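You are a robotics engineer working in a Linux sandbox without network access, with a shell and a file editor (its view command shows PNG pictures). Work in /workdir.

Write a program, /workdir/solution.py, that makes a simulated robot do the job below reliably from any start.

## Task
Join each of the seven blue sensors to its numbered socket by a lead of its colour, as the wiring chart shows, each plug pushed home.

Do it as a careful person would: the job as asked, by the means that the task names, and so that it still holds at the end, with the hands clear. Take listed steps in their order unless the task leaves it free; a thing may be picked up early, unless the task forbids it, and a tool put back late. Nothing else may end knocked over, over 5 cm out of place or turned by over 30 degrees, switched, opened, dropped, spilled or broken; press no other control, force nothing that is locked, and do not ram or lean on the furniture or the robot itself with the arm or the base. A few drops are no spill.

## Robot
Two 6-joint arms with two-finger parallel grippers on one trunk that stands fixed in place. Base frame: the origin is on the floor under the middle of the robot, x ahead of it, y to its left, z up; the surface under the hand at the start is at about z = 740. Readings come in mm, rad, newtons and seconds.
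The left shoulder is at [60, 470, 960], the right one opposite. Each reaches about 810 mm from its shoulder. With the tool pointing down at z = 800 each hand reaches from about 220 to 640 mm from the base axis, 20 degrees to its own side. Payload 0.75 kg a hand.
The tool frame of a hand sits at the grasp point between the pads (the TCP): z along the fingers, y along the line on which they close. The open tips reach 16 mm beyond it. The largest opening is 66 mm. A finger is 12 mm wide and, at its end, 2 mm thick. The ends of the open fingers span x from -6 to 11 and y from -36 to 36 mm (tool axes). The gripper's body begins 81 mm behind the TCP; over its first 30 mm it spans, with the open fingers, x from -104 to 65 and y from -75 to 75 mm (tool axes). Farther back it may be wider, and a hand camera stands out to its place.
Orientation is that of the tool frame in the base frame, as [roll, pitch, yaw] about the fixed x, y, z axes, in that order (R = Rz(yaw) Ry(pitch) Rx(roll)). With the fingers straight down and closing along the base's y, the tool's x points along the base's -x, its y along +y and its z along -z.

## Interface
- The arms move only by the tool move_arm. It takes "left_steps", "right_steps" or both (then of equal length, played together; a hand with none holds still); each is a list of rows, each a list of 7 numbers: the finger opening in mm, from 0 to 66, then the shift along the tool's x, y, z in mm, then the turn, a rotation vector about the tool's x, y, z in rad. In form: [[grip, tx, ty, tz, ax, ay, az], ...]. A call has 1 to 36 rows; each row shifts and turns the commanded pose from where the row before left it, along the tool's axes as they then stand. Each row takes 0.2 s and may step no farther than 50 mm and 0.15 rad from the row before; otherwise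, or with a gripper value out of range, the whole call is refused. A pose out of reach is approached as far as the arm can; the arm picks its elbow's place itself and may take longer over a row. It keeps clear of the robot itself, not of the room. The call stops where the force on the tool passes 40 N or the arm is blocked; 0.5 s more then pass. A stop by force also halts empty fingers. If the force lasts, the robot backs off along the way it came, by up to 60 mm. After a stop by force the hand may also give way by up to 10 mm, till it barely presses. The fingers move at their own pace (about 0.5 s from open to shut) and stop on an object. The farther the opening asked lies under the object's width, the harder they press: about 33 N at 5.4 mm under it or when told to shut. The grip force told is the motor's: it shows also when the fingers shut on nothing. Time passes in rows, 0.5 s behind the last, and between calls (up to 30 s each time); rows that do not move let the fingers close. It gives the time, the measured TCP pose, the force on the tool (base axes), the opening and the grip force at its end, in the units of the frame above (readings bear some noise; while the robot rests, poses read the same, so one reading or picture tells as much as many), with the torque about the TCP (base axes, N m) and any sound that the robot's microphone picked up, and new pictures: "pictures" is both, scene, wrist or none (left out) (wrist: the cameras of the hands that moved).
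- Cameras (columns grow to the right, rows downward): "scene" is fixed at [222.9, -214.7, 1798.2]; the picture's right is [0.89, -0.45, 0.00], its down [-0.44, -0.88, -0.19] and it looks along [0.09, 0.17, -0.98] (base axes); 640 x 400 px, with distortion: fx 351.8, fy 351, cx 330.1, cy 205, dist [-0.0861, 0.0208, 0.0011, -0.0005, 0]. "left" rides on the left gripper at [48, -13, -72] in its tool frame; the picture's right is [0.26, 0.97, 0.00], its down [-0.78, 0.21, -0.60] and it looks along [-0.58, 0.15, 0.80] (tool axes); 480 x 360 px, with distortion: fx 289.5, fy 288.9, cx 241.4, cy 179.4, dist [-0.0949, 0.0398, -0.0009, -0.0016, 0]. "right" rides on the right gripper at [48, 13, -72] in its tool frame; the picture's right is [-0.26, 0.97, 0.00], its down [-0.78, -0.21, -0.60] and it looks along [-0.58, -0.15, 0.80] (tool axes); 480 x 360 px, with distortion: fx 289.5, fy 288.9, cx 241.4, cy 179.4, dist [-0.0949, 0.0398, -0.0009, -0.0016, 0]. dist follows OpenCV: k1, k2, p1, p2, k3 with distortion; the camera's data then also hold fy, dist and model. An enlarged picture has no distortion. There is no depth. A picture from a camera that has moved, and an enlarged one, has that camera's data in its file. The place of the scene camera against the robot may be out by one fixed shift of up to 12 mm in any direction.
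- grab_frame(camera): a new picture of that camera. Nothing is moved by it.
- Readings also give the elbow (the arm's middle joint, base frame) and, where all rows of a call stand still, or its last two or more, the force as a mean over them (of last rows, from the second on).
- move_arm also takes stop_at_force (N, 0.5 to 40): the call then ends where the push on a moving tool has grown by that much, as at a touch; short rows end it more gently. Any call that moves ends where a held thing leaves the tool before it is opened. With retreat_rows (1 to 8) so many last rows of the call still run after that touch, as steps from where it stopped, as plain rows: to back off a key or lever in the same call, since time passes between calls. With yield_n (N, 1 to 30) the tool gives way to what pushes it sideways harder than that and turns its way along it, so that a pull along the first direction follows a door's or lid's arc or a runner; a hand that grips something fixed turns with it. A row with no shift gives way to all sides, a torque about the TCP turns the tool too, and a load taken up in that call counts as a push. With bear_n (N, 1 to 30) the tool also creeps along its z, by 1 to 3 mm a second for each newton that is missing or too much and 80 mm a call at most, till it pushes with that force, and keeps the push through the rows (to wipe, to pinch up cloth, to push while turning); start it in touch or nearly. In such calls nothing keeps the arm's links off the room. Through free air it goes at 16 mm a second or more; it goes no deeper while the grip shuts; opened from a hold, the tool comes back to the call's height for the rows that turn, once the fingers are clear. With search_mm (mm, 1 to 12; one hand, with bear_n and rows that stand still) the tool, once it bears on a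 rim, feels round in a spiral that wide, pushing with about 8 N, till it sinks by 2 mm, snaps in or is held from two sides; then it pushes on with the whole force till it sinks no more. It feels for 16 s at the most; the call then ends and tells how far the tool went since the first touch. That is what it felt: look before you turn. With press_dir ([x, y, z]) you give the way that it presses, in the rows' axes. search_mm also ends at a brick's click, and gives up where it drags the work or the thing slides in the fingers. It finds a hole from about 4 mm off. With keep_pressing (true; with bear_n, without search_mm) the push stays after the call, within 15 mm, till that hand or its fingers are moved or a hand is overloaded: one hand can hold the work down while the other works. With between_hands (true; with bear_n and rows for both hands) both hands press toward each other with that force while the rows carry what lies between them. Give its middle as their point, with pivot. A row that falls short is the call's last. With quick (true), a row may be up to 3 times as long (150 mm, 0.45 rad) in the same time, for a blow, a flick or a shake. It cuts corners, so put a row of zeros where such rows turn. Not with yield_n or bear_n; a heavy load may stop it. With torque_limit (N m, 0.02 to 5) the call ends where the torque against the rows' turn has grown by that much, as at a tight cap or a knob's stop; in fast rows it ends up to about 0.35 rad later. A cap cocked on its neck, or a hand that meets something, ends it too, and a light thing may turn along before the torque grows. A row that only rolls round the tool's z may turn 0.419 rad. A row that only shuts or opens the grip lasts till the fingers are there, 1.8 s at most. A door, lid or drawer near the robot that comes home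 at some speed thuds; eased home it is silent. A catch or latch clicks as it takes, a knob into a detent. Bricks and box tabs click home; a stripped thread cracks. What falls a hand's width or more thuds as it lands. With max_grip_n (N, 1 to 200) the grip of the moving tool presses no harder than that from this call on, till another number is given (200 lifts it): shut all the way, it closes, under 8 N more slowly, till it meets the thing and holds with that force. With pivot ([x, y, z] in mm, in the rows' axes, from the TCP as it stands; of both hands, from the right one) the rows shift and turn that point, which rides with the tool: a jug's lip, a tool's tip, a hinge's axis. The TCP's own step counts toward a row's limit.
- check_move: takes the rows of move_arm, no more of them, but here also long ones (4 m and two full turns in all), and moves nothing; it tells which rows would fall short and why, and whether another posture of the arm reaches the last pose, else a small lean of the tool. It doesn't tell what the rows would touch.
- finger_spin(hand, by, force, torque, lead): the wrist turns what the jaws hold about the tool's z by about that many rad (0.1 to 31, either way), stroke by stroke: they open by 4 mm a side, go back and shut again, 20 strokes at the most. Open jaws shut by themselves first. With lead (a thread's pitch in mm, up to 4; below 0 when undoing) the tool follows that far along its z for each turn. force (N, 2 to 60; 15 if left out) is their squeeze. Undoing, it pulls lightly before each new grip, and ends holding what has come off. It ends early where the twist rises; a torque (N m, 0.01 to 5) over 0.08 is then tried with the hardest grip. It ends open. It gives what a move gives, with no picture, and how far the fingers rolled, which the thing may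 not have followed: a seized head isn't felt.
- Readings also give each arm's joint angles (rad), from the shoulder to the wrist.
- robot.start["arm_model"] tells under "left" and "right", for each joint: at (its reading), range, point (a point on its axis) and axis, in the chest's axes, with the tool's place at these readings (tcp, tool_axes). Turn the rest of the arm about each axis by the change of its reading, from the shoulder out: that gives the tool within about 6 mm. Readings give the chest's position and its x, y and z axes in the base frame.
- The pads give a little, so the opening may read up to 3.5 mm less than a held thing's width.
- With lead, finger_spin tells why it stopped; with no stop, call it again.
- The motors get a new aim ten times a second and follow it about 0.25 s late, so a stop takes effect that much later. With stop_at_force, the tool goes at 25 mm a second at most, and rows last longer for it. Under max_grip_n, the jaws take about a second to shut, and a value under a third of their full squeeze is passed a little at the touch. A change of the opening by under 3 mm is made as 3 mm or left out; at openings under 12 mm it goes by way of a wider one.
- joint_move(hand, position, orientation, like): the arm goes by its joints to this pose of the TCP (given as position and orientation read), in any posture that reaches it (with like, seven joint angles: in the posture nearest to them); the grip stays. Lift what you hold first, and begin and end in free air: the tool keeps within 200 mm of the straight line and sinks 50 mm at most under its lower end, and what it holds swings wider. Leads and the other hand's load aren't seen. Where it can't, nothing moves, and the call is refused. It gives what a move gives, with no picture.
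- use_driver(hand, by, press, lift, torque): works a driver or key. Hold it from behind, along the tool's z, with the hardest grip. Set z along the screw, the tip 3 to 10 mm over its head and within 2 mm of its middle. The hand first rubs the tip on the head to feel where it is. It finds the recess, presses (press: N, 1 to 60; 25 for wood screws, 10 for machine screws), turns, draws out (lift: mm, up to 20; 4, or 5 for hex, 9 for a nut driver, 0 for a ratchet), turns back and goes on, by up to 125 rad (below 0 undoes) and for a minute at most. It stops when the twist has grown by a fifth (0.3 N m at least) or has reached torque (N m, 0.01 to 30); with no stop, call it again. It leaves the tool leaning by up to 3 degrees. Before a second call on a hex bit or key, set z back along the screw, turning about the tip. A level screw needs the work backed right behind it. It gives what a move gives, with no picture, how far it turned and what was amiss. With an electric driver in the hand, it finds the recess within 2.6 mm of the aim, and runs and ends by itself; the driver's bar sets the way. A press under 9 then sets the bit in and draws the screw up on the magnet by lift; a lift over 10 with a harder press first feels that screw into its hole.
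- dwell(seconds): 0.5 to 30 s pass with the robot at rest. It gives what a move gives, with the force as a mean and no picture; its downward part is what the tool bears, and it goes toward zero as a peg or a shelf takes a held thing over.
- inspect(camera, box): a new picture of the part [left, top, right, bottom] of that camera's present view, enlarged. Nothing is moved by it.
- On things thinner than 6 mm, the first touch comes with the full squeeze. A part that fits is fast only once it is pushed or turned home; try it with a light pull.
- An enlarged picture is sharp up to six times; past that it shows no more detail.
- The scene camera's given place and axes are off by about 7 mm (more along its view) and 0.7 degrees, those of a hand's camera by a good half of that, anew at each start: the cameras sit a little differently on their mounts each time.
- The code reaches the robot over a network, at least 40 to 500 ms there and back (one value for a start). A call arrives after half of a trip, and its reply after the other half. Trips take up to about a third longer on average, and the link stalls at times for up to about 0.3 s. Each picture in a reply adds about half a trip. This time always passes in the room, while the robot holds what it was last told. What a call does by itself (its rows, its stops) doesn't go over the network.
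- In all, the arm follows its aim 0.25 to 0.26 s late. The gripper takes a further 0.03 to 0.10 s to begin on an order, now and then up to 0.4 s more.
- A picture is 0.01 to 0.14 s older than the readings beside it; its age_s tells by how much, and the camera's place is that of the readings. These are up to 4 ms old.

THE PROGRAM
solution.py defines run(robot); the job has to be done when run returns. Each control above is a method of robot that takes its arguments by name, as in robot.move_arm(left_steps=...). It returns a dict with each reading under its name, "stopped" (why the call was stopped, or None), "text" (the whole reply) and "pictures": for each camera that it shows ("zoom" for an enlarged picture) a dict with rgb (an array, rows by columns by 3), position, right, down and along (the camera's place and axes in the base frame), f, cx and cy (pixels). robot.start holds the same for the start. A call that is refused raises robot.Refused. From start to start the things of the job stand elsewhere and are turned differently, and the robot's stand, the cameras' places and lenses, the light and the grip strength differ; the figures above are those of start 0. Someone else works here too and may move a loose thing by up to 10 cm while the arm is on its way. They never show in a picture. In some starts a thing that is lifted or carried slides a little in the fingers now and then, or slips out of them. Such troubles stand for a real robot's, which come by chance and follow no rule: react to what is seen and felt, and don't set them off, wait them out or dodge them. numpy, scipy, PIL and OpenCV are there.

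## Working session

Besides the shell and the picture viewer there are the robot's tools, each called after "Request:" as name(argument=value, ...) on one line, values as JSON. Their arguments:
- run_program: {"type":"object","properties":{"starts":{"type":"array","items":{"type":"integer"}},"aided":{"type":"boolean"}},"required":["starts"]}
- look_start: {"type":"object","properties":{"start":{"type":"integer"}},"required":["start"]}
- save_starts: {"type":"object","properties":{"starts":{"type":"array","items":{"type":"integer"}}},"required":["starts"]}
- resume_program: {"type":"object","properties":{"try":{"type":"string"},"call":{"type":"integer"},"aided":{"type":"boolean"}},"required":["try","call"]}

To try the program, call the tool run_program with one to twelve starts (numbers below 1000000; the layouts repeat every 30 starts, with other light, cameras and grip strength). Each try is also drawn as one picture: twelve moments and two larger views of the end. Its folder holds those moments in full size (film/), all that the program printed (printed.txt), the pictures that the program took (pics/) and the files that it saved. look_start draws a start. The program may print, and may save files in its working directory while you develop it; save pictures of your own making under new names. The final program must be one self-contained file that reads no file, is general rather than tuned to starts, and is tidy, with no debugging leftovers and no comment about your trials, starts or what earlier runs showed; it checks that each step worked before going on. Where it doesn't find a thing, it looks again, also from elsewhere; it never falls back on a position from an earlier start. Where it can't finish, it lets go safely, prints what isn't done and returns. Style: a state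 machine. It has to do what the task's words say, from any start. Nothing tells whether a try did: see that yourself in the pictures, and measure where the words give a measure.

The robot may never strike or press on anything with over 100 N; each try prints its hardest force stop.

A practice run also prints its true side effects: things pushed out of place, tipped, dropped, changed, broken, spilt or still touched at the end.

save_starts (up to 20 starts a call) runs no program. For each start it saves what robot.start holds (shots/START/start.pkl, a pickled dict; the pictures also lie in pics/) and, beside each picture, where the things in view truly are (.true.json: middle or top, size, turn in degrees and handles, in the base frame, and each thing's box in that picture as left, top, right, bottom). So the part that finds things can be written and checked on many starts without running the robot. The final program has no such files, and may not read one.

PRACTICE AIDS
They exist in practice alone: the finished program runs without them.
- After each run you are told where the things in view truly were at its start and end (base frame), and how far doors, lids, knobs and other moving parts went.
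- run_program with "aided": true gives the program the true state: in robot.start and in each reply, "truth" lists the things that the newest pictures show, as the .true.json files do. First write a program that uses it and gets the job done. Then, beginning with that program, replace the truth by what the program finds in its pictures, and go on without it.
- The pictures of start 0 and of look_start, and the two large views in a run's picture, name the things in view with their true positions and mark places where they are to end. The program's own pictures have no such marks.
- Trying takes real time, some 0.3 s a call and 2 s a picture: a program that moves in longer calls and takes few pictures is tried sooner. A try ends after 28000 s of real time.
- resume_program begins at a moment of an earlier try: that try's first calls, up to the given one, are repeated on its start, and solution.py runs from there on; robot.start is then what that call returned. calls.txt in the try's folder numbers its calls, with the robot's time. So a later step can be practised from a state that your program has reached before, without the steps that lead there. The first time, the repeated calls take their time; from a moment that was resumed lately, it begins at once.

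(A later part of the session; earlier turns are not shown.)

```bash
cd /workdir && cat src/h_job.py src/z_dev.py
```

```text
# ---------------------------------------------------------------- grips

class Grip:
    """A way to hold a lead: the place (mm from the plug's tip), whether the tip points to the hand
    camera's side (1) or away from it (-1), and the finger gaps that show it to be held."""

    def __init__(self, place, sign, gaps):
        self.place, self.sign, self.gaps = place, sign, gaps

    def pose(self, plug, toward, angle, depth):
        """The tool pose with the fingers coming along toward, at an angle to the plug's tip."""
        across = unit(toward - (toward @ plug.axis) * plug.axis)
        z = np.sin(angle) * across - np.cos(angle) * plug.axis
        x = -self.sign * (np.sin(angle) * plug.axis + np.cos(angle) * across)
        R = np.stack([x, np.cross(z, x), z], 1)
        return plug.at(self.place) - R @ [2.5, 0, depth], R


BY_PLUG = Grip(31.0, 1, (9.5, 16.5))
BY_CABLE = Grip(66.0, -1, (0.6, 7.0))
DEGREE = np.pi / 180
TIP_BIAS = 1.5  # a held plug's tip lies this much farther from the hand than its outline suggests


def upright(held, tip, azimuth):
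    """The tool pose, facing an azimuth, that stands a held plug on its tip at a place."""
    R = leaning(azimuth, np.arccos(-held.axis[2]), -np.sign(held.axis[0]))
    axis = np.cross(R @ held.axis, UP)
    R = turn(axis) @ R
    return tip - R @ held.tip, R


def awkwardness(q):
    """A cost for postures with the arm stretched, the wrist straight or a joint near its limit."""
    if q is None:
        return np.inf
    room = np.minimum(q - JOINT_LOW, JOINT_HIGH - q)
    return (10 * max(0.9 - q[2], 0) ** 2 + 40 * max(0.55 - q[4], 0) ** 2
            + 100 * (np.maximum(0.15 - room, 0) ** 2).sum())


class Pick:
    """A way to take a lead from the bench."""

    def __init__(self, arm, grip, plug, angle, skew, tilt):
        self.arm, self.grip, self.plug, self.angle, self.skew, self.tilt = arm, grip, plug, angle, skew, tilt
        self.opening = (30.0 if grip is BY_PLUG else 22.0) + 16 * abs(skew)

    def pose(self):
        place = np.r_[self.plug.at(self.grip.place)[:2], self.plug.at(31.0)[2]]
        axis = rot(2, self.skew) @ unit(self.plug.axis * [1, 1, 0])
        turned = Plug(self.plug.colour, place - self.grip.place * axis, axis)
        depth = 8.0 if self.grip is BY_PLUG else 10.5
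        return self.grip.pose(turned, turn(self.tilt * axis) @ -UP, self.angle, depth)


# ---------------------------------------------------------------- the job

class Job:
    def __init__(self, robot):
        self.rig = Rig(robot)
        self.wiring = {}
        self.done = []
        self.main = self.helper = self.sensor = None

    # ---- getting to know the place

    def find_panel(self):
        rig = self.rig
        for arm in rig.arms:
            rig.swing(arm, rig.READY)
            rig.swing(arm, rig.PARKED)
        panel = spot_panel(rig.picture())
        rig.panel, pose, count = fit_panel(rig.close_up(None, panel.world([0, 0, SOCKET_TOP]), 170), panel)
        log("panel", rig.panel.p, rig.panel.yaw, count)  #D
        rig.scene.p, rig.scene.R = pose
        return "calibrate"

    def calibrate(self):
        rig = self.rig
        middle = rig.panel.world([0, 0, 785])
        for arm in rig.arms:
            arm.opening, lights = 8.0, []
            for azimuth, lean, distance in ((15, 0, 400), (45, 10, 270), (90, 25, 250), (40, 40, 200), (-15, 30, 220)):
                R = leaning(arm.side * azimuth * DEGREE, lean * DEGREE)
                place = middle - R @ (unit(arm.mount[1] @ [0, -0.36, 1]) * distance + arm.mount[0])
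                while (q := arm.joints((place, R))) is None or q[2] < 0.5:
                    place = place - [0, arm.side * 10, 0]
                rig.travel(arm, (place, R))
                if view := rig.sight(arm, 120):
                    bench = rig.panel.world(lattice(np.array([0, 0, TABLE]), np.eye(3)[:2], (200, 280), (10, 10)))
                    pixels = view.project(bench[rig.panel.distance(bench) > 60])
                    lights.append(sample(view.rgb, pixels[view.inside(pixels) & (pixels[:, 1] < view.c[1])]))
            arm.light = np.median(np.vstack(lights), axis=0)
            rig.park(arm)
        return "read_chart"

    # ---- choosing the next lead

    def hole_azimuth(self, arm, hole):
        """The best direction from which an arm can push a plug into a hole, with its cost."""
        held = Plug("", [27, 0, 27], [-0.82, 0, -0.57])
        choices = (0, 10, 20, -10, 28) if hole < 7 else (85, 75, 65, 58)
        costs = [(max(awkwardness(arm.joints(upright(held, self.rig.panel.holes[hole] + UP * z, arm.side * a * DEGREE)))
                      for z in (-12, 60)) + 0.002 * (a - choices[0]) ** 2, arm.side * a * DEGREE) for a in choices]
        return min(costs)

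    def effort(self, arm, sensor):
        return self.hole_azimuth(arm, 7 + sensor)[0] + self.hole_azimuth(arm, self.wiring[sensor][1])[0]

    def next_sensors(self):
        """The sensors that may come next, with their arms and costs. A hand comes at a sensor over its
        empty neighbours, so the row is filled from within outward."""
        left, right = self.rig.arms
        if self.done:
            ends = ((left, min(self.done) - 1), (right, max(self.done) + 1))
            return [(arm, k, 0.0) for arm, k in ends if 0 <= k < 7]
        costs = [[self.effort(arm, k) for k in range(7)] for arm in (left, right)]
        return [(arm, k, sum(costs[0][:k]) + sum(costs[1][k + 1:]) + costs[a][k])
                for a, arm in enumerate((left, right)) for k in range(7)]

    def best_pick(self, survey, plug, arm, grip):
        best = np.inf, None
        angles = (55,) if grip is BY_PLUG else (80, 70, 58, 46)
        options = sorted((0.004 * (a - angles[0]) ** 2 + 0.002 * s * s + 0.008 * t * t, a, s, t) for a in angles
                         for s in (0, -15, 15, -30, 30, -42, 42) for t in (0, -14, 14))
        for cost, *turns in options:
            if cost >= best[0]:
                break
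            pick = Pick(arm, grip, plug, *np.multiply(turns, DEGREE))
            p, R = pick.pose()
            q = arm.joints((p, R))
            cost += max(awkwardness(q), awkwardness(arm.joints((p + 45 * UP, R))))
            if cost >= best[0]:
                continue
            cost += 0.1 * max(8 - self.rig.clearance(arm, q), 0) ** 2
            half = pick.opening / 2
            swept = lattice(p + R @ [2.5, 0, 10], (unit(R[:, 0] * [1, 1, 0]), R[:, 1]), (10, half + 4), (2, 1))
            beside = np.linalg.norm(np.cross(swept - plug.tip, plug.axis)[:, 2:], axis=1) > (10 if grip is BY_PLUG else 6)
            cost += 40 * sum(survey.share(c, swept) * (beside | (c != plug.colour)) for c in COLOURS).mean()
            if cost < best[0]:
                best = cost, pick
        return best

    def survey(self):
        rig = self.rig
        if len(self.done) == 7:
            return None
        for arm in rig.arms:
            rig.park(arm)
        low, high = (170, rig.panel.p[1] - 540), (750, rig.panel.p[1] + 540)
        area = lattice(np.r_[np.add(low, high) / 2, PLUG_LEVEL], np.eye(3)[:2], np.subtract(high, low) / 2 - 15, (15, 15))
        survey = Survey(rig.cover(area, 3.0), low, high)
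        plugs = [p for p in survey.plugs if rig.panel.distance(p.at(25.0)) > 15]
        options, picks = [], {}
        for main, sensor, effort in self.next_sensors():
            for plug in plugs:
                if plug.colour != self.wiring[sensor][0] or not np.isfinite(effort):
                    continue
                for arm, grip in itertools.product(rig.arms, (BY_PLUG, BY_CABLE)):
                    if (plug, arm, grip) not in picks:
                        picks[plug, arm, grip] = self.best_pick(survey, plug, arm, grip)
                    cost, pick = picks[plug, arm, grip]
                    cost += effort + 2 * survey.burden(plug) + 30 * max(0.65 - plug.score, 0)
                    options.append((cost + 3 * ((arm is main) != (grip is BY_PLUG)), main, sensor, pick))
        cost, self.main, self.sensor, self.pick = min(options, key=lambda o: o[0])
        self.helper = rig.other(self.main)
        k = self.pick  #D
        log("CHOSE", self.sensor, self.main.hand, round(cost, 1), k.arm.hand, k.grip.place, k.plug.colour, k.plug.tip, np.degrees([k.angle, k.skew, k.tilt]), survey.burden(k.plug))  #D
        keepsurvey(survey, k)  #D
        return "pick_up"

    # ---- handling a lead

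    def holds(self, arm):
        return arm.grip is not None and arm.grip.gaps[0] < arm.gap < arm.grip.gaps[1]

    def shut_on(self, arm, grip, plug):
        self.rig.set_fingers(arm, 0)
        arm.grip, arm.held = grip, plug.seen_from(arm.pose)
        log("shut", arm.hand, arm.gap, arm.held.tip, arm.held.axis)  #D
        if not self.holds(arm):
            raise Setback("the fingers closed on nothing")

    def measure_held(self, arm):
        if arm.grip is BY_CABLE:
            return
        plug = self.rig.find_plug(arm, arm.held.carried(arm.pose), (3, 8, 6), 0.3, held=True)
        if plug is None:
            raise Setback("the plug isn't seen in the hand")
        arm.held = plug.seen_from(arm.pose)
        log("held", arm.hand, arm.gap, arm.held.tip, arm.held.axis, round(plug.score, 2))  #D

    def pick_up(self):
        rig, pick, arm = self.rig, self.pick, self.pick.arm
        arm.opening = pick.opening
        rig.travel(arm, moved(pick.pose(), 45 * UP))
        pick.plug = rig.find_plug(arm, pick.plug, (16, 16, 0), 0.25, lying=True)
        if pick.plug is None:
            raise Setback("the plug isn't where it lay")
        pose = pick.pose()
        rig.go({arm: moved(pose, 16 * UP)})
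        rig.settle(arm, moved(pose, 16 * UP), (1.5, 3))
        rig.go({arm: pose}, 60)
        rig.settle(arm, pose, (1.2, 0.8), tries=4)
        axis = rot(2, pick.skew) @ pick.plug.axis
        self.shut_on(arm, pick.grip, Plug(pick.plug.colour, pick.plug.at(pick.grip.place) - pick.grip.place * axis, axis))
        rig.go({arm: moved(pose, 70 * UP)}, 100)
        self.measure_held(arm)
        offer = self.offer(arm)
        over = arm.reading[0] * [1, 1, 0]
        over[0] = np.clip(over[0], 300, 560)
        rig.go({arm: with_tool_at(arm.hand, offer, over + 1040 * UP)}, 120)
        rig.go({arm: with_tool_at(arm.hand, offer, over + 1270 * UP)}, 40, smooth=True)
        rig.go({arm: offer}, 70, smooth=True)
        return "take_hanging"

    @property
    def front(self):
        """The x of the place in front of the panel where leads pass from hand to hand."""
        return self.rig.panel.holes[3, 0] - 110

    def offer(self, arm):
        """The posture in which an arm lets its lead hang free. The cable leaves the fingers the way
        that it will later run, which keeps the lead from getting twisted."""
        if arm.grip is BY_CABLE:
            x, R = -45, leaning(arm.side * 90 * DEGREE, 95 * DEGREE, -1) @ rot(2, arm.side * 70 * DEGREE)
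        else:
            x, R = 30, leaning(arm.side * 60 * DEGREE, 55 * DEGREE) @ rot(2, -arm.side * 90 * DEGREE)
        return self.rig.reach(arm, (np.array([self.front + x, 0, 1270]), R))

    def take(self, arm, grip, guess, azimuth, angle, reaches):
        """Takes a plug that hangs near a guess, once it hangs still."""
        rig, toward = self.rig, heading(azimuth)
        arm.opening = 44.0
        R = grip.pose(Plug(guess.colour, guess.tip, UP), toward, angle, 0)[1]
        sight = R @ unit([-0.36, 0.08 * -arm.side, 1])
        rig.travel(arm, (guess.at(25.0) - sight * (140 + 1.6 * reaches[0]) - R @ arm.mount[0], R))
        plug = self.watch(arm, guess, reaches)
        pose = grip.pose(plug, toward, angle, 5.0)
        rig.go({arm: moved(pose, -45 * pose[1][:, 2])}, 100)
        plug = self.watch(arm, plug, (10, 8, 15))
        pose = grip.pose(plug, toward, angle, 5.0)
        rig.go({arm: pose}, 80)
        rig.settle(arm, pose, (1.5, 1.5), tries=4)
        self.shut_on(arm, grip, plug)
        self.measure_held(arm)

    def watch(self, arm, guess, reaches):
        """The pose of a hanging plug, when it has stopped swinging."""
        before = None
        for _ in range(14):
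            plug = self.rig.find_plug(arm, guess, reaches, 0.4)
            if plug:
                log("watch", now(), plug.at(31.0), plug.axis, round(plug.score, 2), plug.at(31.0) - self.rig.other(arm).pose[0])  #D
            if plug and before and np.linalg.norm(plug.at(31.0) - before.at(31.0)) < 3:
                return plug
            self.rig.call("dwell", seconds=4.0 if before else 0.5)
            before = plug
        raise Setback("the hanging plug can't be followed")

    def take_hanging(self):
        rig = self.rig
        holder = next(arm for arm in rig.arms if self.holds(arm))
        arm = rig.other(holder)
        top = holder.held.carried(holder.pose)
        guess = Plug(top.colour, top.at(holder.grip.place + 50) * [1, 1, 0] + UP * (holder.pose[0][2] - 370), UP)
        if arm is self.main:
            self.take(arm, BY_PLUG, guess, arm.side * 35 * DEGREE, 57 * DEGREE, (55, 35, 50))
        else:
            self.take(arm, BY_CABLE, guess, arm.side * 90 * DEGREE, 80 * DEGREE, (55, 35, 50))
        if (holder is self.main) != (holder.grip is BY_PLUG):
            return "swap"
        return "plug_sensor"

    def let_go(self, arm, back=70.0):
        self.rig.set_fingers(arm, 28)
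        arm.grip = arm.held = None
        p, R = arm.pose
        self.rig.go({arm: (p - back * R[:, 2], R)}, 100)

    def holding(self, arm, place):
        """The pose in which the helping hand holds a lead by its cable at a place."""
        poses = [(np.array(place, float), leaning(arm.side * a * DEGREE, 80 * DEGREE, -1)) for a in (90, 80, 70)]
        return min(poses, key=lambda pose: awkwardness(arm.joints(pose)))

    def swap(self):
        rig = self.rig
        top, low = sorted(rig.arms, key=lambda arm: -arm.pose[0][2])
        rig.go({top: with_tool_at(top.hand, top.q, np.array([self.front, -top.side * 170, 1080])),
                low: with_tool_at(low.hand, low.q, np.array([self.front, -low.side * 110, 1050]))}, 100)
        rig.go({low: self.offer(low), top: upright(top.held, np.array([self.front, -top.side * 20, 900]), top.side * 90 * DEGREE)}, 100)
        self.let_go(top, 120)
        return "take_hanging"

    def aim(self, arm, hole):
        """Where a hole lies for an arm as it now stands, and the plug in its hand."""
        view = self.rig.sight(arm)
        place = self.rig.panel.holes[hole]
        if view:
            place = arm.camera[0] + arm.camera[1] @ ((place - view.p) @ view.R)
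        self.measure_held(arm)
        return place

    def insert(self, arm, hole, azimuth):
        """Pecks lightly at a hole with the held plug till it enters, and then pushes it home."""
        rig, place = self.rig, self.rig.panel.holes[hole]
        spots = lattice(np.zeros(3), np.eye(3)[:2], (3.5, 3.5), (0.25, 0.25))
        near = np.linalg.norm(spots[:, None] - spots, axis=2) < 1.2
        chances = 1 / (1 + (spots ** 2).sum(1) / 2) ** 2.5

        def miss():
            return arm.held.carried(arm.pose).tip - place + TIP_BIAS * heading(azimuth)

        for _ in range(4):
            rig.go({arm: upright(arm.held, place + 32 * UP, azimuth)}, 100)
            place = self.aim(arm, hole)
            rig.go({arm: upright(arm.held, place - TIP_BIAS * heading(azimuth) + 12 * UP, azimuth)}, 50)
            told = moved(arm.told, -4 * UP)
            rig.peck(arm, told)
            place = self.aim(arm, hole)
            told, target, rig.heard = moved(told, -miss() - 4 * UP), np.zeros(3), ""
            for _ in range(5):
                wanted = spots[(near @ chances).argmax()]
                told, target = moved(told, wanted - target), wanted
                rig.peck(arm, told)
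                landed = miss()
                log("  peck", hole, target, landed)  #D
                if landed[2] < 2.5 and np.hypot(*landed[:2]) < 3.5:
                    if self.push_home(arm, moved(told, (4 - landed[2]) * UP), lambda: -miss()[2]):
                        log("SEATED", hole, arm.hand, arm.held.colour, miss() @ rot(2, azimuth), arm.q[2])  #D
                        return
                    chances *= 1 - 0.8 * (np.linalg.norm((spots - miss())[:, :2], axis=1) < 1.2)
                told = moved(told, np.r_[0.6 * (target - landed)[:2], -max(landed[2] - 0.5, 0)])
            snap(rig, arm, "fail")  #D
        raise Setback("the plug doesn't go home")

    def push_home(self, arm, touching, depth):
        """Pushes harder and harder while the plug is in the hole, till it snaps. At the told pose
        touching, the plug's tip is level with the hole's rim."""
        rig = self.rig
        for force in (5, 10, 14, 18, 22, 25):
            if "snap" in rig.heard or (force > 5 and depth() < 1.6):
                break
            rig.press(arm, moved(touching, -min(depth() + 2, 10.5) * UP), -force * UP)
            log("    push", force, round(depth(), 1), rig.heard)  #D
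        if depth() > 1.6:
            rig.press(arm, moved(touching, -depth() * UP), 2 * UP)
        return "snap" in rig.heard

    def plug_sensor(self):
        """The helping hand keeps the cable ahead of the other one's fingers."""
        rig, main, helper = self.rig, self.main, self.helper
        hole = 7 + self.sensor
        place, azimuth = rig.panel.holes[hole], self.hole_azimuth(main, hole)[1]
        for ours, theirs, facing in (([-190, -40, 170], [-210, 120, 330], main.side * 60 * DEGREE),
                                     ([-15, -15, 160], [-140, 150, 230], azimuth), ([0, 0, 80], [-140, 150, 180], azimuth)):
            ours, theirs = place + np.multiply([ours, theirs], [1, main.side, 1])
            rig.go({main: upright(main.held, ours, facing), helper: self.holding(helper, theirs)}, 100)
        overview(rig)  #D
        self.insert(main, hole, azimuth)
        self.let_go(main, 110)
        rig.go({main: with_tool_at(main.hand, main.q, main.reading[0] + [-30, -main.side * 50, 100])}, 100)
        overview(rig)  #D
        return "hand_over"

    def hand_over(self):
        rig, main, helper = self.rig, self.main, self.helper
        top = rig.panel.holes[7 + self.sensor] + 44 * UP
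        y = -main.side * np.clip(-main.side * top[1], -60, 150)
        place = np.array([top[0] - 200, y, top[2] + np.sqrt(max(265 ** 2 - 200 ** 2 - (y - top[1]) ** 2, 130 ** 2))])
        R = leaning(main.side * 20 * DEGREE, 55 * DEGREE)
        rig.travel(main, (place - 35 * UP - 130 * heading(main.side * 35 * DEGREE), R))
        rig.go({helper: self.holding(helper, place)}, 100)
        overview(rig)  #D
        self.take(main, BY_PLUG, helper.held.carried(helper.pose), main.side * 20 * DEGREE, 58 * DEGREE, (14, 12, 15))
        self.let_go(helper, 120)
        return "plug_socket"

    def plug_socket(self):
        rig, main = self.rig, self.main
        hole = self.wiring[self.sensor][1]
        place, azimuth = rig.panel.holes[hole], self.hole_azimuth(main, hole)[1]
        rig.park(self.helper)
        rig.go({main: upright(main.held, place + [-40, 0, 140], azimuth)}, 100)
        overview(rig)  #D
        self.insert(main, hole, azimuth)
        self.let_go(main, 110)
        rig.go({main: with_tool_at(main.hand, main.q, main.reading[0] + [-20, 0, 100])}, 100)
        overview(rig)  #D
        self.done.append(self.sensor)
        return "survey"

    def run(self, state="find_panel"):
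        while state:
            checkpoint(self, state)  #D
            state = getattr(self, state)()


def run(robot):
    Job(robot).run()


import pickle, traceback
np.set_printoptions(precision=1,suppress=True,linewidth=200,formatter={'float':lambda v:f'{v:.2f}' if abs(v)<1.5 else f'{v:.1f}'})
LOG=open('log.txt','w'); DEG=np.r_[1,1,1,57.3,57.3,57.3]; G={'n':0,'clock':0,'calls':0}
def log(*a): print(*a,file=LOG,flush=True)
def now(): return f"t{G['clock']:.0f}#{G['calls']}"
def dump(name,view,**kw):
    G['n']+=1; d={k:v for k,v in view.__dict__.items() if k in ('p','R','f','c','dist','size')}; d['rgb']=cv2.imencode('.png',view.rgb)[1]; d.update(kw)
    rig=G['job'].rig; pickle.dump((name,'',d,rig.panel.__dict__ if rig.panel else None),open(f"p{G['n']:03d}_{name}.pkl",'wb'))
def pl(p): return p and (p.colour,p.tip,p.axis,p.score)
def keep(view,guess,best,light): dump('plug',view,guess=pl(guess),best=pl(best),light=light); log(f"   p{G['n']:03d}")
def keepsight(view,d,ok,arm):
    if G.get('full') or not ok: dump('sight',view,d=d); log(f"   p{G['n']:03d}")
def keepsurvey(S,k):
    im=np.clip(S.rgb[:,:,::-1]*(130/np.median(S.rgb)),0,255).astype(np.uint8).copy()
    for p in S.plugs: cv2.circle(im,tuple((p.at(0.)[:2]-S.low).astype(int).tolist()),5,(0,0,255) if p is k.plug else (255,0,0),2)
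    G['n']+=1; cv2.imwrite(f"s{G['n']:03d}.jpg",im.transpose(1,0,2)[::-1,::-1])
def snap(rig,arm,name):
    if G.get('full') or name=='fail': dump(name,rig.picture(arm),best=pl(arm.held.carried(arm.pose)) if arm.held else None)
def overview(rig,force=False):
    if True: dump('s',rig.close_up(None,rig.panel.world([-50,0,850]),230))
class Spy:
    def __init__(s,robot): s.r=robot; s.start=robot.start; s.Refused=robot.Refused
    def __getattr__(s,name):
        def f(**kw):
            r=getattr(s.r,name)(**kw); G['calls']+=1; G['clock']=r.get('clock',G['clock'])
            extra=[l for l in r.get('text','').split('\n') if l and not l.startswith(('left','right','chest','clock','stops so','new pic','enlarged','heard: snap'))]
            if name not in ('inspect','grab_frame') and (r['stopped'] or extra): log('   TEXT',now(),name,r['stopped'],extra)
            return r
        return f
class Pk(pickle.Pickler):
    def persistent_id(s,o):
        if isinstance(o,Spy): return 'SPY'
        if o is BY_PLUG: return 'BY_PLUG'
        if o is BY_CABLE: return 'BY_CABLE'
        if isinstance(o,type) and globals().get(o.__name__) is o and o.__module__==__name__: return o.__name__
        if isinstance(o,np.ndarray) and o.size>50000: return 'NONE'
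class Up(pickle.Unpickler):
    def persistent_load(s,k): return G['spy'] if k=='SPY' else None if k=='NONE' else globals()[k]
def checkpoint(job,state):
    log('==',state,now()); Pk(open(f"c{G['calls']:04d}_{state}.ck",'wb')).dump((job,state,G['n'],G['calls']))
def run(robot):
    t=time.time(); G['spy']=Spy(robot); G['full']=FULL; state='find_panel'
    if RESUME:
        import io,base64
        job,state,G['n'],G['calls']=Up(io.BytesIO(base64.b64decode(RESUME))).load()
    else: job=Job(G['spy'])
    G['job']=job
    try: job.run(state)
    except Exception as e:
        log(traceback.format_exc()); print('EXC',repr(e))
        for a in job.rig.arms: log(a.hand,a.pose[0],a.q,a.gap); dump('end',job.rig.picture(a))
    overview(job.rig,True); print('done',job.done,now(),round(time.time()-t))
if not hasattr(Job,'read_chart'):
    def read_chart(s): s.wiring=dict(enumerate(zip('yellow yellow orange black orange black yellow'.split(),(2,0,4,1,6,3,5)))); return 'survey'
    Job.read_chart=read_chart
```

```bash
cd /workdir && cat src/b_panel.py src/c_plug.py
```

```text
# ---------------------------------------------------------------- the panel

PITCH, ROW_GAP = 44.0, 115.0
SOCKET_TOP, SENSOR_TOP = TABLE + 38.0, TABLE + 52.0
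# Holes 0-6 are the sockets and 7-13 the sensors, each from left to right, about the panel's middle.
HOLES = np.array([[(r - 0.5) * ROW_GAP, (3 - k) * PITCH, (SOCKET_TOP, SENSOR_TOP)[r]]
                  for r in (0, 1) for k in range(7)])


class Panel:
    def __init__(self, middle, yaw):
        self.p, self.R, self.yaw = np.array([middle[0], middle[1], 0.0]), rot(2, yaw), yaw
        self.holes = self.world(HOLES)

    def world(self, points):
        return np.asarray(points, float) @ self.R.T + self.p

    def local(self, points):
        return (np.asarray(points, float) - self.p) @ self.R

    def distance(self, points):
        points = self.local(points)
        return np.minimum(box_distance(points, (-90, -158, 0), (-38, 158, SOCKET_TOP)),
                          box_distance(points, (25, -152, 0), (77, 152, SENSOR_TOP)))


def spot_panel(view):
    """The panel's rough place, from its row of blue sensors, or None."""
    r, g, b = np.moveaxis(cv2.blur(view.rgb, (2, 2)).astype(np.float32), -1, 0)
    blue = ramp((b - r) / (b + r + 10), 0.25, 0.45) * (b > 1.25 * g)
    sensors = HOLES[7:, None]
    on = (sensors + [[10, -10, 0], [10, 10, 0], [-7, -10, 0], [-7, 10, 0]]).reshape(-1, 3)
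    off = np.vstack([sensors[:, 0] + [-23, 0, 0], sensors[:, 0] + [42, 0, 0], HOLES[:7]])
    ends = sensors[[0, 6]] + [[[10, 44, 0]], [[10, -44, 0]]]
    best = 0.45, None
    middles = lattice(np.array([480.0, 0, 0]), np.eye(3)[:2], (180, 300), (5, 5))
    for yaw in np.radians([0, -6, 6, -12, 12]):
        def share(points):
            return view.sample(middles[:, None] + points.reshape(-1, 3) @ rot(2, yaw).T, blue).mean(1)

        scores = share(on) - share(off) - 0.1 * share(ends)
        if scores.max() > best[0]:
            best = scores.max(), Panel(middles[scores.argmax()], yaw)
    return best[1]


def fit_pose(view, spread, points, pixels, normals=None, noise=0.3, start=None):
    """Robust correction of a camera's pose from image points (or edge points with their
    normals), under a prior covariance. Returns it with its covariance and the residuals."""
    prior, pose = np.linalg.inv(spread), (view.p, view.R)
    d = np.zeros(6) if start is None else start.copy()
    steps = np.diag([0.01] * 3 + [1e-5] * 3)

    def residual(x):
        r = view.project(points, nudged(pose, x)) - pixels
        return r.ravel() if normals is None else (r * normals).sum(1)

    for round_ in range(8):
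        r = residual(d)
        J = np.stack([(residual(d + s) - r) / s.sum() for s in steps], 1)
        scale = max(2.5 * noise, np.median(abs(r)) * (3 if round_ < 5 else 0))
        w = 1 / (1 + (r / scale) ** 2) ** 2 / noise ** 2
        H = prior + J.T @ (J * w[:, None])
        d -= np.linalg.solve(H, prior @ d + J.T @ (w * r))
    return d, np.linalg.inv(H), residual(d)


# The white labels by the holes: row, two opposite corners about the hole, and the way they face.
LABELS = ((0, (-27.95, -10.0, 0.0), (-12.95, 10.0, 0.0), UP),
          (1, (-30.5, -17.15, 0.0), (-15.5, 17.15, 0.0), UP),
          (1, (-34.35, -16.1, -21.0), (-34.35, 16.1, -5.9), np.array([-1.0, 0.0, 0.0])))
RIM_RADIUS = 4.8


def panel_marks():
    """Points on the labels' edges and the holes' rims, each with its outward direction, the way its
    face looks, and whether it is on a rim."""
    marks = []
    for row, low, high, facing in LABELS:
        middle, half = np.add(low, high) / 2, np.subtract(high, low) / 2
        u, v = np.diag(half)[half > 0]
        for hole in HOLES[7 * row:7 * row + 7]:
            for out, along in ((u, v), (-u, v), (v, u), (-v, u)):
                marks += [(hole + middle + out + t * along, unit(out), facing, 0) for t in (-0.7, -0.25, 0.25, 0.7)]
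    for hole in HOLES:
        marks += [(hole + RIM_RADIUS * heading(a), heading(a), UP, 1) for a in np.arange(12) * np.pi / 6]
    return [np.array(column) for column in zip(*marks)]


class PanelFit:
    """Finds the correction of a camera's pose that lays the panel's labels and rims on a picture."""

    MARKS = panel_marks()

    def __init__(self, view, panel, spread):
        self.view, self.spread = view, spread
        points, outward, facing, rim = self.MARKS
        points, outward, facing = panel.world(points), outward @ panel.R.T, facing @ panel.R.T
        sight = unit(view.p - points)
        shown = (((sight * facing).sum(1) > 0.12) & (sight @ view.R[:, 2] < -0.6)
                 & view.inside(view.project(points), -0.12 * view.f[0]))
        self.points, self.outward, self.rim = points[shown], outward[shown], rim[shown] > 0
        self.tangents = np.cross(facing, outward)[shown]
        red = view.rgb[..., 0].astype(np.float32)
        self.image = np.sqrt(cv2.GaussianBlur(red, (0, 0), 0.6) + 4)

    def pixels(self, d, points):
        return self.view.project(points, nudged((self.view.p, self.view.R), d))

    def guesses(self, count=4):
        """Corrections, well apart, at which the labels lie on bright patches."""
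        edge, step = ~self.rim, self.view.f[0] / 100
        root = np.linalg.cholesky(self.spread)
        points = self.points[edge][::2]
        here = self.pixels(np.zeros(6), points)
        flow = np.stack([self.pixels(1e-3 * d, points) - here for d in root.T], -1) / 1e-3
        weights = np.where(self.view.inside(here, -20), 1.0, 0.05)
        _, gains, ways = np.linalg.svd((flow * weights[:, None, None]).reshape(-1, 6), full_matrices=False)
        steps = step / gains[:3] * np.linalg.norm(weights)
        tries = lattice(np.zeros(6), ways[:3], [3.5] * 3, np.maximum(steps, 0.1))
        tries = tries[np.linalg.norm(tries, axis=1) < 3.8]
        soft = cv2.GaussianBlur(self.image, (0, 0), 0.5 * step)
        apart = self.pixels(np.zeros(6), points + 3.5 * self.outward[edge][::2]) - here
        scores = []
        for some in np.array_split(tries, 1 + len(tries) // 2000):
            at = here + (some @ flow.reshape(-1, 6).T).reshape(len(some), -1, 2)
            contrast = np.clip(sample(soft, at - apart) - sample(soft, at + apart), -3, 3)
            scores.append((contrast * self.view.inside(at)).sum(1) - (some ** 2).sum(1))
        scores, found = np.concatenate(scores), []
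        while len(found) < count and np.isfinite(scores.max()):
            best = tries[scores.argmax()]
            found.append(root @ best)
            scores[np.linalg.norm((tries - best) @ ways[:3].T / steps, axis=1) < 4] = -np.inf
        return found

    def edges(self, d, reach):
        """The marks that are found within a reach (px) of their places: points, pixels and normals."""
        pixels = self.pixels(d, self.points)
        across = self.pixels(d, self.points + self.outward) - pixels
        normals = unit(self.pixels(d, self.points + self.tangents) - pixels)[:, ::-1] * [1, -1]
        per_mm = (across * normals).sum(1)
        normals, per_mm = normals * np.sign(per_mm)[:, None], abs(per_mm)
        offsets = np.arange(-reach, reach + 0.1, 0.5)

        def look(shift):
            return sample(self.image, pixels[:, None] + (offsets + np.c_[shift])[..., None] * normals[:, None])

        wide = np.maximum(per_mm, 1.3)
        ridge = look(0.0) - (look(-wide) + look(wide)) / 2
        edge = look(-0.8) - look(0.8) - np.maximum(look(2 * wide) - look(0.8), 0)
        found, height = edge_offsets(np.where(self.rim[:, None], 2.5 * ridge, edge), offsets)
        found -= 0.33 * ~self.rim  # white spills over its edge
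        good = (height > 0.8) & self.view.inside(pixels, 4)
        return self.points[good], (pixels + found[:, None] * normals)[good], normals[good]

    def refine(self, d):
        """The correction, its covariance and how many marks bear it out."""
        for reach in (7, 5, 3, 2, 2):
            points, pixels, normals = self.edges(d, reach)
            if len(points) < 20:
                return d, self.spread, 0
            d, left_over, r = fit_pose(self.view, self.spread, points, pixels, normals, 0.2 + 0.1 * reach, d)
        return d, left_over, int((abs(r) < 0.5).sum())

    def best(self):
        if (~self.rim).sum() < 20:
            return np.zeros(6), self.spread, 0
        fits = [self.refine(d) for d in self.guesses()]
        return max(fits, key=lambda fit: fit[2] - fit[0] @ np.linalg.solve(self.spread, fit[0]))


def fit_panel(view, panel):
    """Refines a panel's place on a scene picture. Returns it with the camera's corrected pose and
    the number of marks that bear them out."""
    lever = view.p - panel.p
    ways = np.array([[-1, 0, 0, 0, 0, 0], [0, -1, 0, 0, 0, 0], [lever[1], -lever[0], 0, 0, 0, -1]], float)
    own, cameras = np.diag(np.array([8.0, 8.0, 0.04]) ** 2), np.diag(np.r_[6, 6, 10, 0.01, 0.01, 0.01] ** 2)
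    spread = cameras + ways.T @ own @ ways
    d, _, count = PanelFit(view, panel, spread).best()
    change = own @ ways @ np.linalg.solve(spread, d)
    panel = Panel(panel.p[:2] + change[:2], panel.yaw + change[2])
    d, _, count = PanelFit(view, panel, cameras).refine(d - change @ ways)
    return panel, nudged((view.p, view.R), d), count


class Calibration:
    """Kalman filter for what the readings don't tell. The world is tied to the panel; the state
    is the base's place in it, and for each arm six joint offsets and its camera's mounting."""

    ARM = np.r_[np.radians([0.5, 0.5, 0.7, 2.2, 2.2, 2.8]), [3.5] * 3, np.radians([0.35] * 3)]
    BASE = np.r_[12.0, 12.0, 2.5, np.radians([0.15, 0.15, 0.8])]
    PLAY = np.r_[[0.6] * 3, np.radians([0.2] * 3)]

    def __init__(self):
        self.x = np.zeros(30)
        self.P = np.diag(np.r_[self.BASE, self.ARM, self.ARM] ** 2)

    def part(self, hand, x=None):
        x = self.x if x is None else x
        return x[:6], x[6 + 12 * HANDS.index(hand):][:12]

    def tool(self, hand, q, x=None):
        """True tool pose at these joint readings."""
        base, arm = self.part(hand, x)
        p, R = forward(hand, q + arm[:6])
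        B = turn(base[3:])
        return B @ (p - BENCH_MIDDLE) + BENCH_MIDDLE + base[:3], B @ R

    def joints(self, hand, p, R, bend=1):
        """Joint readings at which the tool has this true pose, or None."""
        base, arm = self.part(hand)
        B = turn(base[3:])
        q = inverse(hand, B.T @ (p - base[:3] - BENCH_MIDDLE) + BENCH_MIDDLE, B.T @ R, bend)
        return None if q is None else q - arm[:6]

    def camera(self, hand, q, mount, x=None):
        arm = self.part(hand, x)[1]
        p, R = self.tool(hand, q, x)
        at, axes = nudged(mount, arm[6:])
        return p + R @ at, R @ axes

    def spread(self, hand, q, mount):
        pose = self.camera(hand, q, mount)
        J = np.stack([pose_change(pose, self.camera(hand, q, mount, self.x + s)) / 1e-4
                      for s in 1e-4 * np.eye(30)], 1)
        return J, J @ self.P @ J.T + np.diag(self.PLAY ** 2)

    def learn(self, J, spread, d, left_over):
        gain = self.P @ J.T @ np.linalg.inv(spread)
        self.x = self.x + gain @ d
        self.P = self.P - gain @ (spread - left_over) @ gain.T
        self.P = (self.P + self.P.T) / 2


BENCH_MIDDLE = np.array([450.0, 0.0, TABLE])


# ---------------------------------------------------------------- plugs

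COLOURS = ("yellow", "orange", "black")
# A plug's outline: (distance from its tip, radius) of tip, nut, body, shoulder and sleeve.
TIP_END, NUT_END, BODY_END, PLUG_END = 10.5, 21.6, 40.4, 51.5
OUTLINE = (((1.5, 3.8), (8.5, 3.8)), ((TIP_END, 7.3), (NUT_END, 7.3)),
           ((23.5, 6.92), (BODY_END, 6.92)), ((BODY_END, 6.92), (44.3, 3.97)),
           ((44.3, 3.97), (PLUG_END, 3.1)))
PLUG_LEVEL = TABLE + 7.2


def ramp(x, low, high):
    return np.clip((x - low) / (high - low), 0, 1).astype(np.float32)


def colour_maps(rgb, light):
    """How much each pixel looks like each lead colour; light is the bench's colour."""
    r, g, b = np.moveaxis(rgb.astype(np.float32) / np.float32(light), -1, 0)
    warm = ramp((r - b) / (r + 0.12), 0.3, 0.55)
    hue = ramp((g - b) / np.maximum(r - b, 0.02), 0.38, 0.56)
    dark = ramp(np.maximum(np.maximum(r, g), b * 0.9), 0.62, 0.42) * (1 - warm)
    return {"yellow": warm * hue, "orange": warm * (1 - hue), "black": dark}


class Plug:
    """A plug's tip and the unit vector from there to its cable."""

    def __init__(self, colour, tip, axis, score=0.0):
        self.colour, self.tip, self.axis, self.score = colour, np.array(tip, float), unit(axis), score

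    def at(self, s):
        return self.tip + np.multiply.outer(s, self.axis)

    def seen_from(self, pose):
        return Plug(self.colour, (self.tip - pose[0]) @ pose[1], self.axis @ pose[1], self.score)

    def carried(self, pose):
        return Plug(self.colour, pose[0] + pose[1] @ self.tip, pose[1] @ self.axis, self.score)


def probes(radius, places, offsets):
    """Points on the side of a plug that faces the eye: along its axis, sideways, to the front."""
    return np.array([[s, t, np.sqrt(max(radius ** 2 - t * t, 0))] for s in places for t in offsets])


def flanks(places, inner, outer):
    return probes(0, places, (-inner, inner)), probes(0, places, (-outer, outer))


TIP_PROBES = probes(3.8, (2, 4, 6), (-2, 0, 2))
NUT_PROBES = probes(7.3, (13, 16, 19), (-4.5, -1.5, 1.5, 4.5))
BODY_PROBES = np.vstack([probes(6.9, (25, 29, 33, 38), (-4.5, 0, 4.5)), probes(3.6, (45, 49), (0,))])
# Pairs of probes on either side of an edge: round the tip, round the nut and round the body.
EDGE_PROBES = (flanks((2, 5), 2.2, 5.8), (probes(3.8, (2,), (-1.5, 1.5)), probes(0, (-4,), (-1.5, 1.5))),
               (probes(7.3, (19.5,), (-3, 0, 3)), probes(6.9, (24,), (-3, 0, 3))),
               flanks((14, 18), 5.5, 9.5), flanks((27, 37), 5.0, 9.0), flanks((47, 50), 1.6, 6.0))


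class PlugFinder:
    """Scores poses of a plug against a picture."""

    def __init__(self, view, light, per_mm, shade=None):
        self.view = view
        rgb = cv2.GaussianBlur(view.rgb, (0, 0), max(0.6, 0.6 * per_mm))
        self.maps = colour_maps(rgb, light if shade is None else shade[..., None] * light)
        self.tones = np.sqrt(rgb.astype(np.float32) / np.float32(light) + 0.03)

    def scores(self, colour, tips, axes, held=False):
        """At most 1. Fingers hide the flanks of a held plug."""
        side = unit(np.cross(axes, self.view.p - tips))
        frames = np.stack([axes, side, np.cross(side, axes)], 1)

        def look(image, points):
            return sample(image, self.view.project(tips[:, None] + points @ frames))

        edges = [ramp(np.linalg.norm(look(self.tones, a) - look(self.tones, b), axis=2), 0.05, 0.35).mean(1)
                 for a, b in EDGE_PROBES[:4 if held else 6]]
        tip = look(self.maps["black"], TIP_PROBES).mean(1)
        nut = 1 - (0.6 if colour == "black" else 1) * look(self.maps[colour], NUT_PROBES).mean(1)
        body = look(self.maps[colour], BODY_PROBES).mean(1)
        return np.sqrt((0.1 + 0.9 * tip) * nut) * body * np.mean(edges, axis=0)

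    def best(self, colour, middles, axes, count=1, held=False):
        """The best plugs, well apart, with their bodies' middles at any of these points and along any
        of these axes."""
        pixels = self.view.project(middles)
        middles = middles[(sample(self.maps[colour], pixels) > 0.3) & self.view.inside(pixels)]
        if not len(middles):
            return []
        scores = np.stack([self.scores(colour, middles - 31.0 * axis, np.tile(axis, (len(middles), 1)), held)
                           for axis in axes], 1)
        top, plugs = scores.max(1), []
        while len(plugs) < count and top.max() > 0.1:
            k = top.argmax()
            axis = axes[scores[k].argmax()]
            plugs.append(Plug(colour, middles[k] - 31.0 * axis, axis, float(top[k])))
            top[np.linalg.norm(np.cross(middles - middles[k], unit(middles[k] - self.view.p)), axis=1) < 9] = 0
        return plugs


def lattice(middle, directions, reaches, steps):
    """A grid of points about a middle, out to these reaches along these directions."""
    ranges = [np.linspace(-r, r, 2 * int(np.ceil(r / s)) + 1) for r, s in zip(reaches, steps)]
    return middle + np.stack(np.meshgrid(*ranges), -1).reshape(-1, len(ranges)) @ np.array(directions)


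def plug_edges(plug, eye):
    """Points on the edges that the plug shows to the eye, with outward directions and parts."""
    a, w = plug.axis, eye - plug.tip
    level = w @ a
    distance = np.linalg.norm(w - level * a)
    front = (w - level * a) / distance
    side = np.cross(a, front)
    points, outward, parts = [], [], []
    for part, ((s0, r0), (s1, r1)) in enumerate(OUTLINE):
        t = np.linspace(0, 1, (7, 7, 11, 4, 6)[part] + 2)[1:-1]
        s, r, slope = s0 + t * (s1 - s0), r0 + t * (r1 - r0), (r1 - r0) / (s1 - s0)
        cos = np.clip((r + slope * (level - s)) / distance, -0.95, 0.95)
        for sign in (-1, 1):
            radial = cos[:, None] * front + sign * np.sqrt(1 - cos ** 2)[:, None] * side
            points.append(plug.at(s) + r[:, None] * radial)
            outward.append(unit(radial - slope * a))
            parts += [part] * len(t)
    rings = ((0.0, 3.0, 0.7, np.sign(level), 5), (TIP_END, 7.3, 0.45, 1, 7), (NUT_END, 7.3, 0.9, 1, 11))
    for part, (s, r, span, near, count) in enumerate(rings, 5):
        t = np.linspace(-span, span, count)
        points.append(plug.at(s) + r * (near * np.cos(t)[:, None] * front + np.sin(t)[:, None] * side))
        outward.append(np.tile(-a, (count, 1)))
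        parts += [part] * count
    return np.vstack(points), np.vstack(outward), np.array(parts)


def edge_offsets(strength, offsets):
    """Sub-sample place and height of each row's strongest peak."""
    k = 1 + strength[:, 1:-1].argmax(1)
    rows = np.arange(len(k))
    a, b, c = strength[rows, k - 1], strength[rows, k], strength[rows, k + 1]
    shift = np.clip(0.5 * (a - c) / np.minimum(a - 2 * b + c, -1e-6), -0.5, 0.5)
    return offsets[k] + shift * (offsets[1] - offsets[0]), np.where((b >= a) & (b >= c), b, 0)


def fit_plug(view, start, prior, spread, swing):
    """Refines a plug's pose on the picture's edges. The prior pose holds it with these spreads
    (mm, a number or a matrix; rad). The score becomes the share of edge points that fit."""
    image = np.sqrt(cv2.GaussianBlur(view.rgb.astype(np.float32), (0, 0), 0.7) + 4)
    sideways = unit(np.cross(prior.axis, view.p - prior.tip))
    tilts = np.stack([sideways, np.cross(prior.axis, sideways)])
    middle = prior.at(25.0)

    def plug_of(x):
        axis = unit(prior.axis + x[3:] @ tilts)
        return Plug(prior.colour, middle + x[:3] - 25.0 * axis, axis)

    x = np.r_[start.at(25.0) - middle, tilts @ start.axis / (start.axis @ prior.axis)]
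    info = np.zeros((5, 5))
    info[:3, :3] = np.linalg.inv(spread if np.ndim(spread) else np.eye(3) * spread ** 2)
    info[3:, 3:] = np.eye(2) / swing ** 2
    per_mm = view.f[0] / np.linalg.norm(middle - view.p)
    steps = np.diag([0.01] * 3 + [3e-4] * 2)
    for reach in (2.5, 2.0, 1.2, 0.8, 0.6):
        points, outward, parts = plug_edges(plug_of(x), view.p)
        pixels = view.project(points)
        normals = unit(view.project(points + 0.05 * outward) - pixels)
        span = max(reach * per_mm, 2.0)
        offsets = np.arange(-span, span + 0.1, 0.5)
        line = pixels[:, None] + offsets[:, None] * normals[:, None]
        step = sample(image, line + 0.7 * normals[:, None]) - sample(image, line - 0.7 * normals[:, None])
        strength = np.linalg.norm(step, axis=2)
        dark_inside = np.isin(parts, (0, 5)) | (np.isin(parts, (2, 3, 4, 7)) & (prior.colour == "black"))
        strength[dark_inside] = np.maximum(step[dark_inside].sum(2), 0) / 3 ** 0.5
        strength[parts == 6] = np.maximum(-step[parts == 6].sum(2), 0) / 3 ** 0.5
        if prior.colour != "black":
            coloured = np.isin(parts, (2, 3, 4, 7))
            strength[coloured] = np.maximum(step[coloured] @ np.float32([-0.8, 0, 0.8]), 0)
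        found, height = edge_offsets(strength * (1 - 0.3 * (offsets / span) ** 2), offsets)
        targets = pixels + found[:, None] * normals
        trust = ramp(height, 0.35, 1.2) * view.inside(pixels, 3) * np.where(parts == 1, 0.3, 1)

        def residual(y):
            return ((view.project(plug_edges(plug_of(y), view.p)[0]) - targets) * normals).sum(1) / per_mm

        for _ in range(3):
            r = residual(x)
            J = np.stack([(residual(x + s) - r) / s.sum() for s in steps], 1)
            w = trust / (1 + (r / (0.35 * reach)) ** 2) ** 2 / 0.15 ** 2
            x = x - np.linalg.solve(info + J.T @ (J * w[:, None]), info @ x + J.T @ (w * r))
    plug = plug_of(x)
    r = residual(x)
    plug.score = float(((abs(r) < max(0.3, 0.8 / per_mm)) & (trust > 0.1))[parts != 1].mean())
    return plug
```

```bash
cd /workdir && cat src/d_survey.py dev.py t3.py && ./sm 037
```

```text
# ---------------------------------------------------------------- the leads on the bench

CABLE_LENGTH = 370.0


def stitch(views, points):
    """The colours that a set of pictures shows at these points, and where they show any."""
    margin, colours = np.zeros(points.shape[:-1]), np.zeros(points.shape, np.uint8)
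    for view in views:
        pixels = view.project(points)
        inward = np.minimum(pixels, view.size - 1 - pixels).min(-1)
        better = inward > margin
        if better.any():
            colours[better], margin[better] = sample(view.rgb, pixels[better]), inward[better]
    return colours, margin > 0


class Survey:
    """A plan of the bench at 1 px/mm (columns along x, rows along y) from pictures taken at one
    place, and the plugs that lie on it. It serves as a view itself."""

    def __init__(self, views, low, high):
        self.p, self.low = views[0].p, np.array(low, float)
        x, y = np.meshgrid(np.arange(low[0], high[0]), np.arange(low[1], high[1]))
        points = np.dstack([x, y, np.full(x.shape, PLUG_LEVEL)])
        self.rgb, self.seen = stitch(views, points)
        self.size = np.array(x.shape[::-1])
        light = np.median(self.rgb[self.seen], axis=0)
        self.rgb[~self.seen] = light
        shade = cv2.medianBlur(cv2.cvtColor(self.rgb, cv2.COLOR_RGB2GRAY), 61).astype(np.float32) + 1
        self.finder = PlugFinder(self, light, 1.0, shade / np.median(shade[self.seen]))
        self.plugs = self.find_plugs(points)

    inside = View.inside

    def project(self, points):
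        d = np.asarray(points) - self.p
        return self.p[:2] - self.low + d[..., :2] * (PLUG_LEVEL - self.p[2]) / d[..., 2:]

    def share(self, colour, points):
        return sample(self.finder.maps[colour], points[..., :2] - self.low)

    def find_plugs(self, points):
        found, axes = [], [heading(a) for a in np.arange(36) * np.pi / 18]
        for colour in COLOURS:
            solid = cv2.blur(self.finder.maps[colour], (9, 9))[::3, ::3] > 0.7
            for rough in self.finder.best(colour, points[::3, ::3][solid], axes, 30):
                near = lattice(rough.at(31.0), np.eye(3)[:2], (4, 4), (1, 1))
                found += self.finder.best(colour, near, [rot(2, a) @ rough.axis for a in np.linspace(-0.2, 0.2, 7)])
        plugs = []
        for plug in sorted(found, key=lambda p: -p.score):
            if plug.score < 0.33 or any(np.linalg.norm(plug.at(25.0) - p.at(25.0)) < 13 for p in plugs):
                continue
            plug.cable = self.trace(plug)
            across = unit(np.gradient(plug.cable, axis=0))[:, ::-1] * [7, -7]
            beside = np.minimum(*(self.share(plug.colour, plug.cable + s * across) for s in (-1, 1)))
            if (self.share(plug.colour, plug.cable) - beside)[:30].mean() > 1.15 - plug.score:
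                plugs.append(plug)
        return plugs

    def burden(self, plug):
        """At how many places other leads lie across a plug's lead."""
        onward = unit(plug.cable[-1] - plug.cable[-3])
        way = np.vstack([plug.at(np.arange(0.0, PLUG_END, 5))[:, :2], plug.cable,
                         plug.cable[-1] + np.outer(np.arange(5, 50, 5), onward)])
        way = ndimage.zoom(way, (5, 1), order=1)
        covered = np.zeros(len(way), bool)
        for other in self.plugs:
            if other.colour != plug.colour:
                near = np.linalg.norm(way[:, None] - other.cable, axis=2).min(1) < 4
                shown = self.share(other.colour, way) > 0.6
                shown[np.r_[:12, -12:0]] &= other.colour != "black"
                covered |= near & shown
        return ndimage.label(ndimage.binary_closing(covered, np.ones(5)))[1]

    def trace(self, plug):
        """Points 5 mm apart along the cable that leaves a plug (a beam search on its colour)."""
        ridge = self.finder.maps[plug.colour]
        ridge = cv2.GaussianBlur(ridge, (0, 0), 1.0) - 0.5 * cv2.blur(ridge, (11, 11))
        paths = plug.at(PLUG_END)[None, None, :2]
        angles, scores = np.array([np.arctan2(plug.axis[1], plug.axis[0])]), np.zeros(1)
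        bends = np.linspace(-0.5, 0.5, 11)
        for _ in range(int(CABLE_LENGTH / 5)):
            new = (angles[:, None] + bends).ravel()
            before = np.repeat(np.arange(len(angles)), len(bends))
            ends = paths[before, -1] + 5 * np.stack([np.cos(new), np.sin(new)], 1)
            gain = np.minimum(sample(ridge, ends - self.low), 0.5) - 2.0 * np.tile(bends, len(angles)) ** 2
            if paths.shape[1] > 8:
                gain -= 0.5 * (np.linalg.norm(paths[before, :-6] - ends[:, None], axis=2).min(1) < 3)
            order = np.argsort(-(scores[before] + gain))
            cells = np.c_[np.round(ends / 1.5), np.round(new / 0.15)][order]
            keep = order[np.sort(np.unique(cells, axis=0, return_index=True)[1])[:120]]
            paths = np.concatenate([paths[before[keep]], ends[keep, None]], 1)
            angles, scores = new[keep], (scores[before] + gain)[keep]
        return paths[0]
import glob,pickle,sys,json
for _f in sorted(glob.glob('src/[a-w]_*.py')): exec(compile(open(_f).read(),_f,'exec'))
from util import sheet
np.set_printoptions(precision=2,suppress=True,linewidth=200)
def lv(f):
    t=pickle.load(open(f,'rb')); v=View.__new__(View); v.__dict__=t[2]; v.name=f.split('/')[-1][1:-4]; v.cam=t[1]
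    if v.rgb.ndim<3: v.rgb=cv2.imdecode(v.rgb,1)
    if t[3] is not None: v.panel=Panel(t[3]['p'],t[3]['yaw'])
    return v
def views(run,*pats):
    run=sorted(glob.glob('runs/'+run+'*'))[-1]
    return [lv(f) for f in sorted(f for p in pats for f in glob.glob(f'{run}/p[0-9][0-9][0-9]*_{p}.pkl'))]
def canvas(v,k=2): return cv2.resize(v.rgb[:,:,::-1],None,fx=k,fy=k,interpolation=cv2.INTER_CUBIC)
def dots(im,px,k=2,col=(0,0,255),r=1):
    for u in np.reshape(px,(-1,2)):
        if np.isfinite(u).all() and abs(u).max()<5000: cv2.circle(im,tuple(((u+.5)*k*8-4).astype(int).tolist()),r*8,col,-1,cv2.LINE_AA,3)
def drawplug(im,v,p,k=2,col=(0,0,255)): dots(im,v.project(plug_edges(p,v.p)[0]),k,col)
def jac(h,q):
    a=forward(h,q); return np.stack([pose_change(a,forward(h,q+s))/1e-5 for s in 1e-5*np.eye(6)],1)
def plane(x,y,z,res):
    X,Y=np.meshgrid(np.arange(x[1],x[0],-res),np.arange(y[1],y[0],-res),indexing='ij'); return np.stack([X,Y,np.full(X.shape,float(z))],-1)
S19=[31,34,35,37,41,43,47,48,51,55,56,57]

def log(*a): print(*a)
def keep(*a): pass
def mkplug(t): return t and Plug(*t)
from dev import *
ims=[]
for s in S19:
    if s==37: continue
    vs=views(f'019_start{s}','mos'); t=time.time(); S=Survey(vs,(170,-600),(750,520)); t1=time.time()-t
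    im=np.clip(S.rgb[:,:,::-1]*(130/np.median(S.rgb)),0,255).astype(np.uint8).copy()
    for p in S.plugs:
        c={'yellow':(255,0,0),'orange':(0,160,0),'black':(0,0,255)}[p.colour]
        cv2.line(im,*[tuple((p.at(k)[:2]-S.low).astype(int).tolist()) for k in (0.,45.)],c,2)
        cv2.polylines(im,[(S.trace(p)-S.low).round().astype(np.int32)],False,c,1)
    print(s,round(t1,1),round(time.time()-t,1),len(S.plugs),' '.join(f'{p.colour[0]}{p.score:.2f}'.replace('0.','')+('/%d'%S.burden(p) if S.burden(p) else '') for p in S.plugs),flush=True)
    im=im.transpose(1,0,2)[::-1,::-1].copy(); cv2.putText(im,str(s),(4,26),0,1,(0,0,255),2); ims.append(im)
sheet(ims,'v/a.png',3,660)
## 037_start15
 s0 l c0.5 r66 [1p t152#71] [2p t221#112] 
 s1 r c0.0 l66 [1p t343#179] [1p t410#219] 
 s2 r c0.0 l66 [1p t535#284] [1p t603#324] 
 s3 r c0.0 r31 
   EXC plug_sensor t718#384 0p <run_path>.Setback: the plug isn't seen in the hand
## 037_start31
 s0 l c0.6 r66 [1p t138#70] [1p t197#109] 
 s1 r c0.0 l66 [12p t303#170] [1p t425#259] 
 s2 r c0.0 l66 [3p t538#322] [1p t604#366] 
 s3 r c0.0 r31 [1p t701#422] [1p t756#463] 
 s4 r c0.9 l66 
   EXC take_hanging t843#512 0p <run_path>.Setback: the hanging plug can't be followed
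## 037_start34
 s1 l c0.0 r66 [1p t155#72] [1p t225#113] 
 s2 r c0.0 l66 [1p t342#172] [1p t408#212] 
 s3 r c0.0 r31 [17p t519#267] [1p t704#385] 
 s0 l c0.2 l31 [2p t819#439] [1p t884#478] 
 s4 r c0.0 l66 [2p t1000#535] [1p t1079#583] 
 s5 r c0.0 l66 [1p t1199#645] [1p t1270#686] 
 s6 r c2.0 r31 
   EXC plug_sensor t1389#748 0p <run_path>.Setback: the plug isn't seen in the hand
## 037_start37
 s0 l c0.0 r66 [2p t161#66] [1p t242#109] 
 s1 r c2.1 r31 
   EXC plug_sensor t359#162 20p <run_path>.Setback: the plug doesn't go home
```

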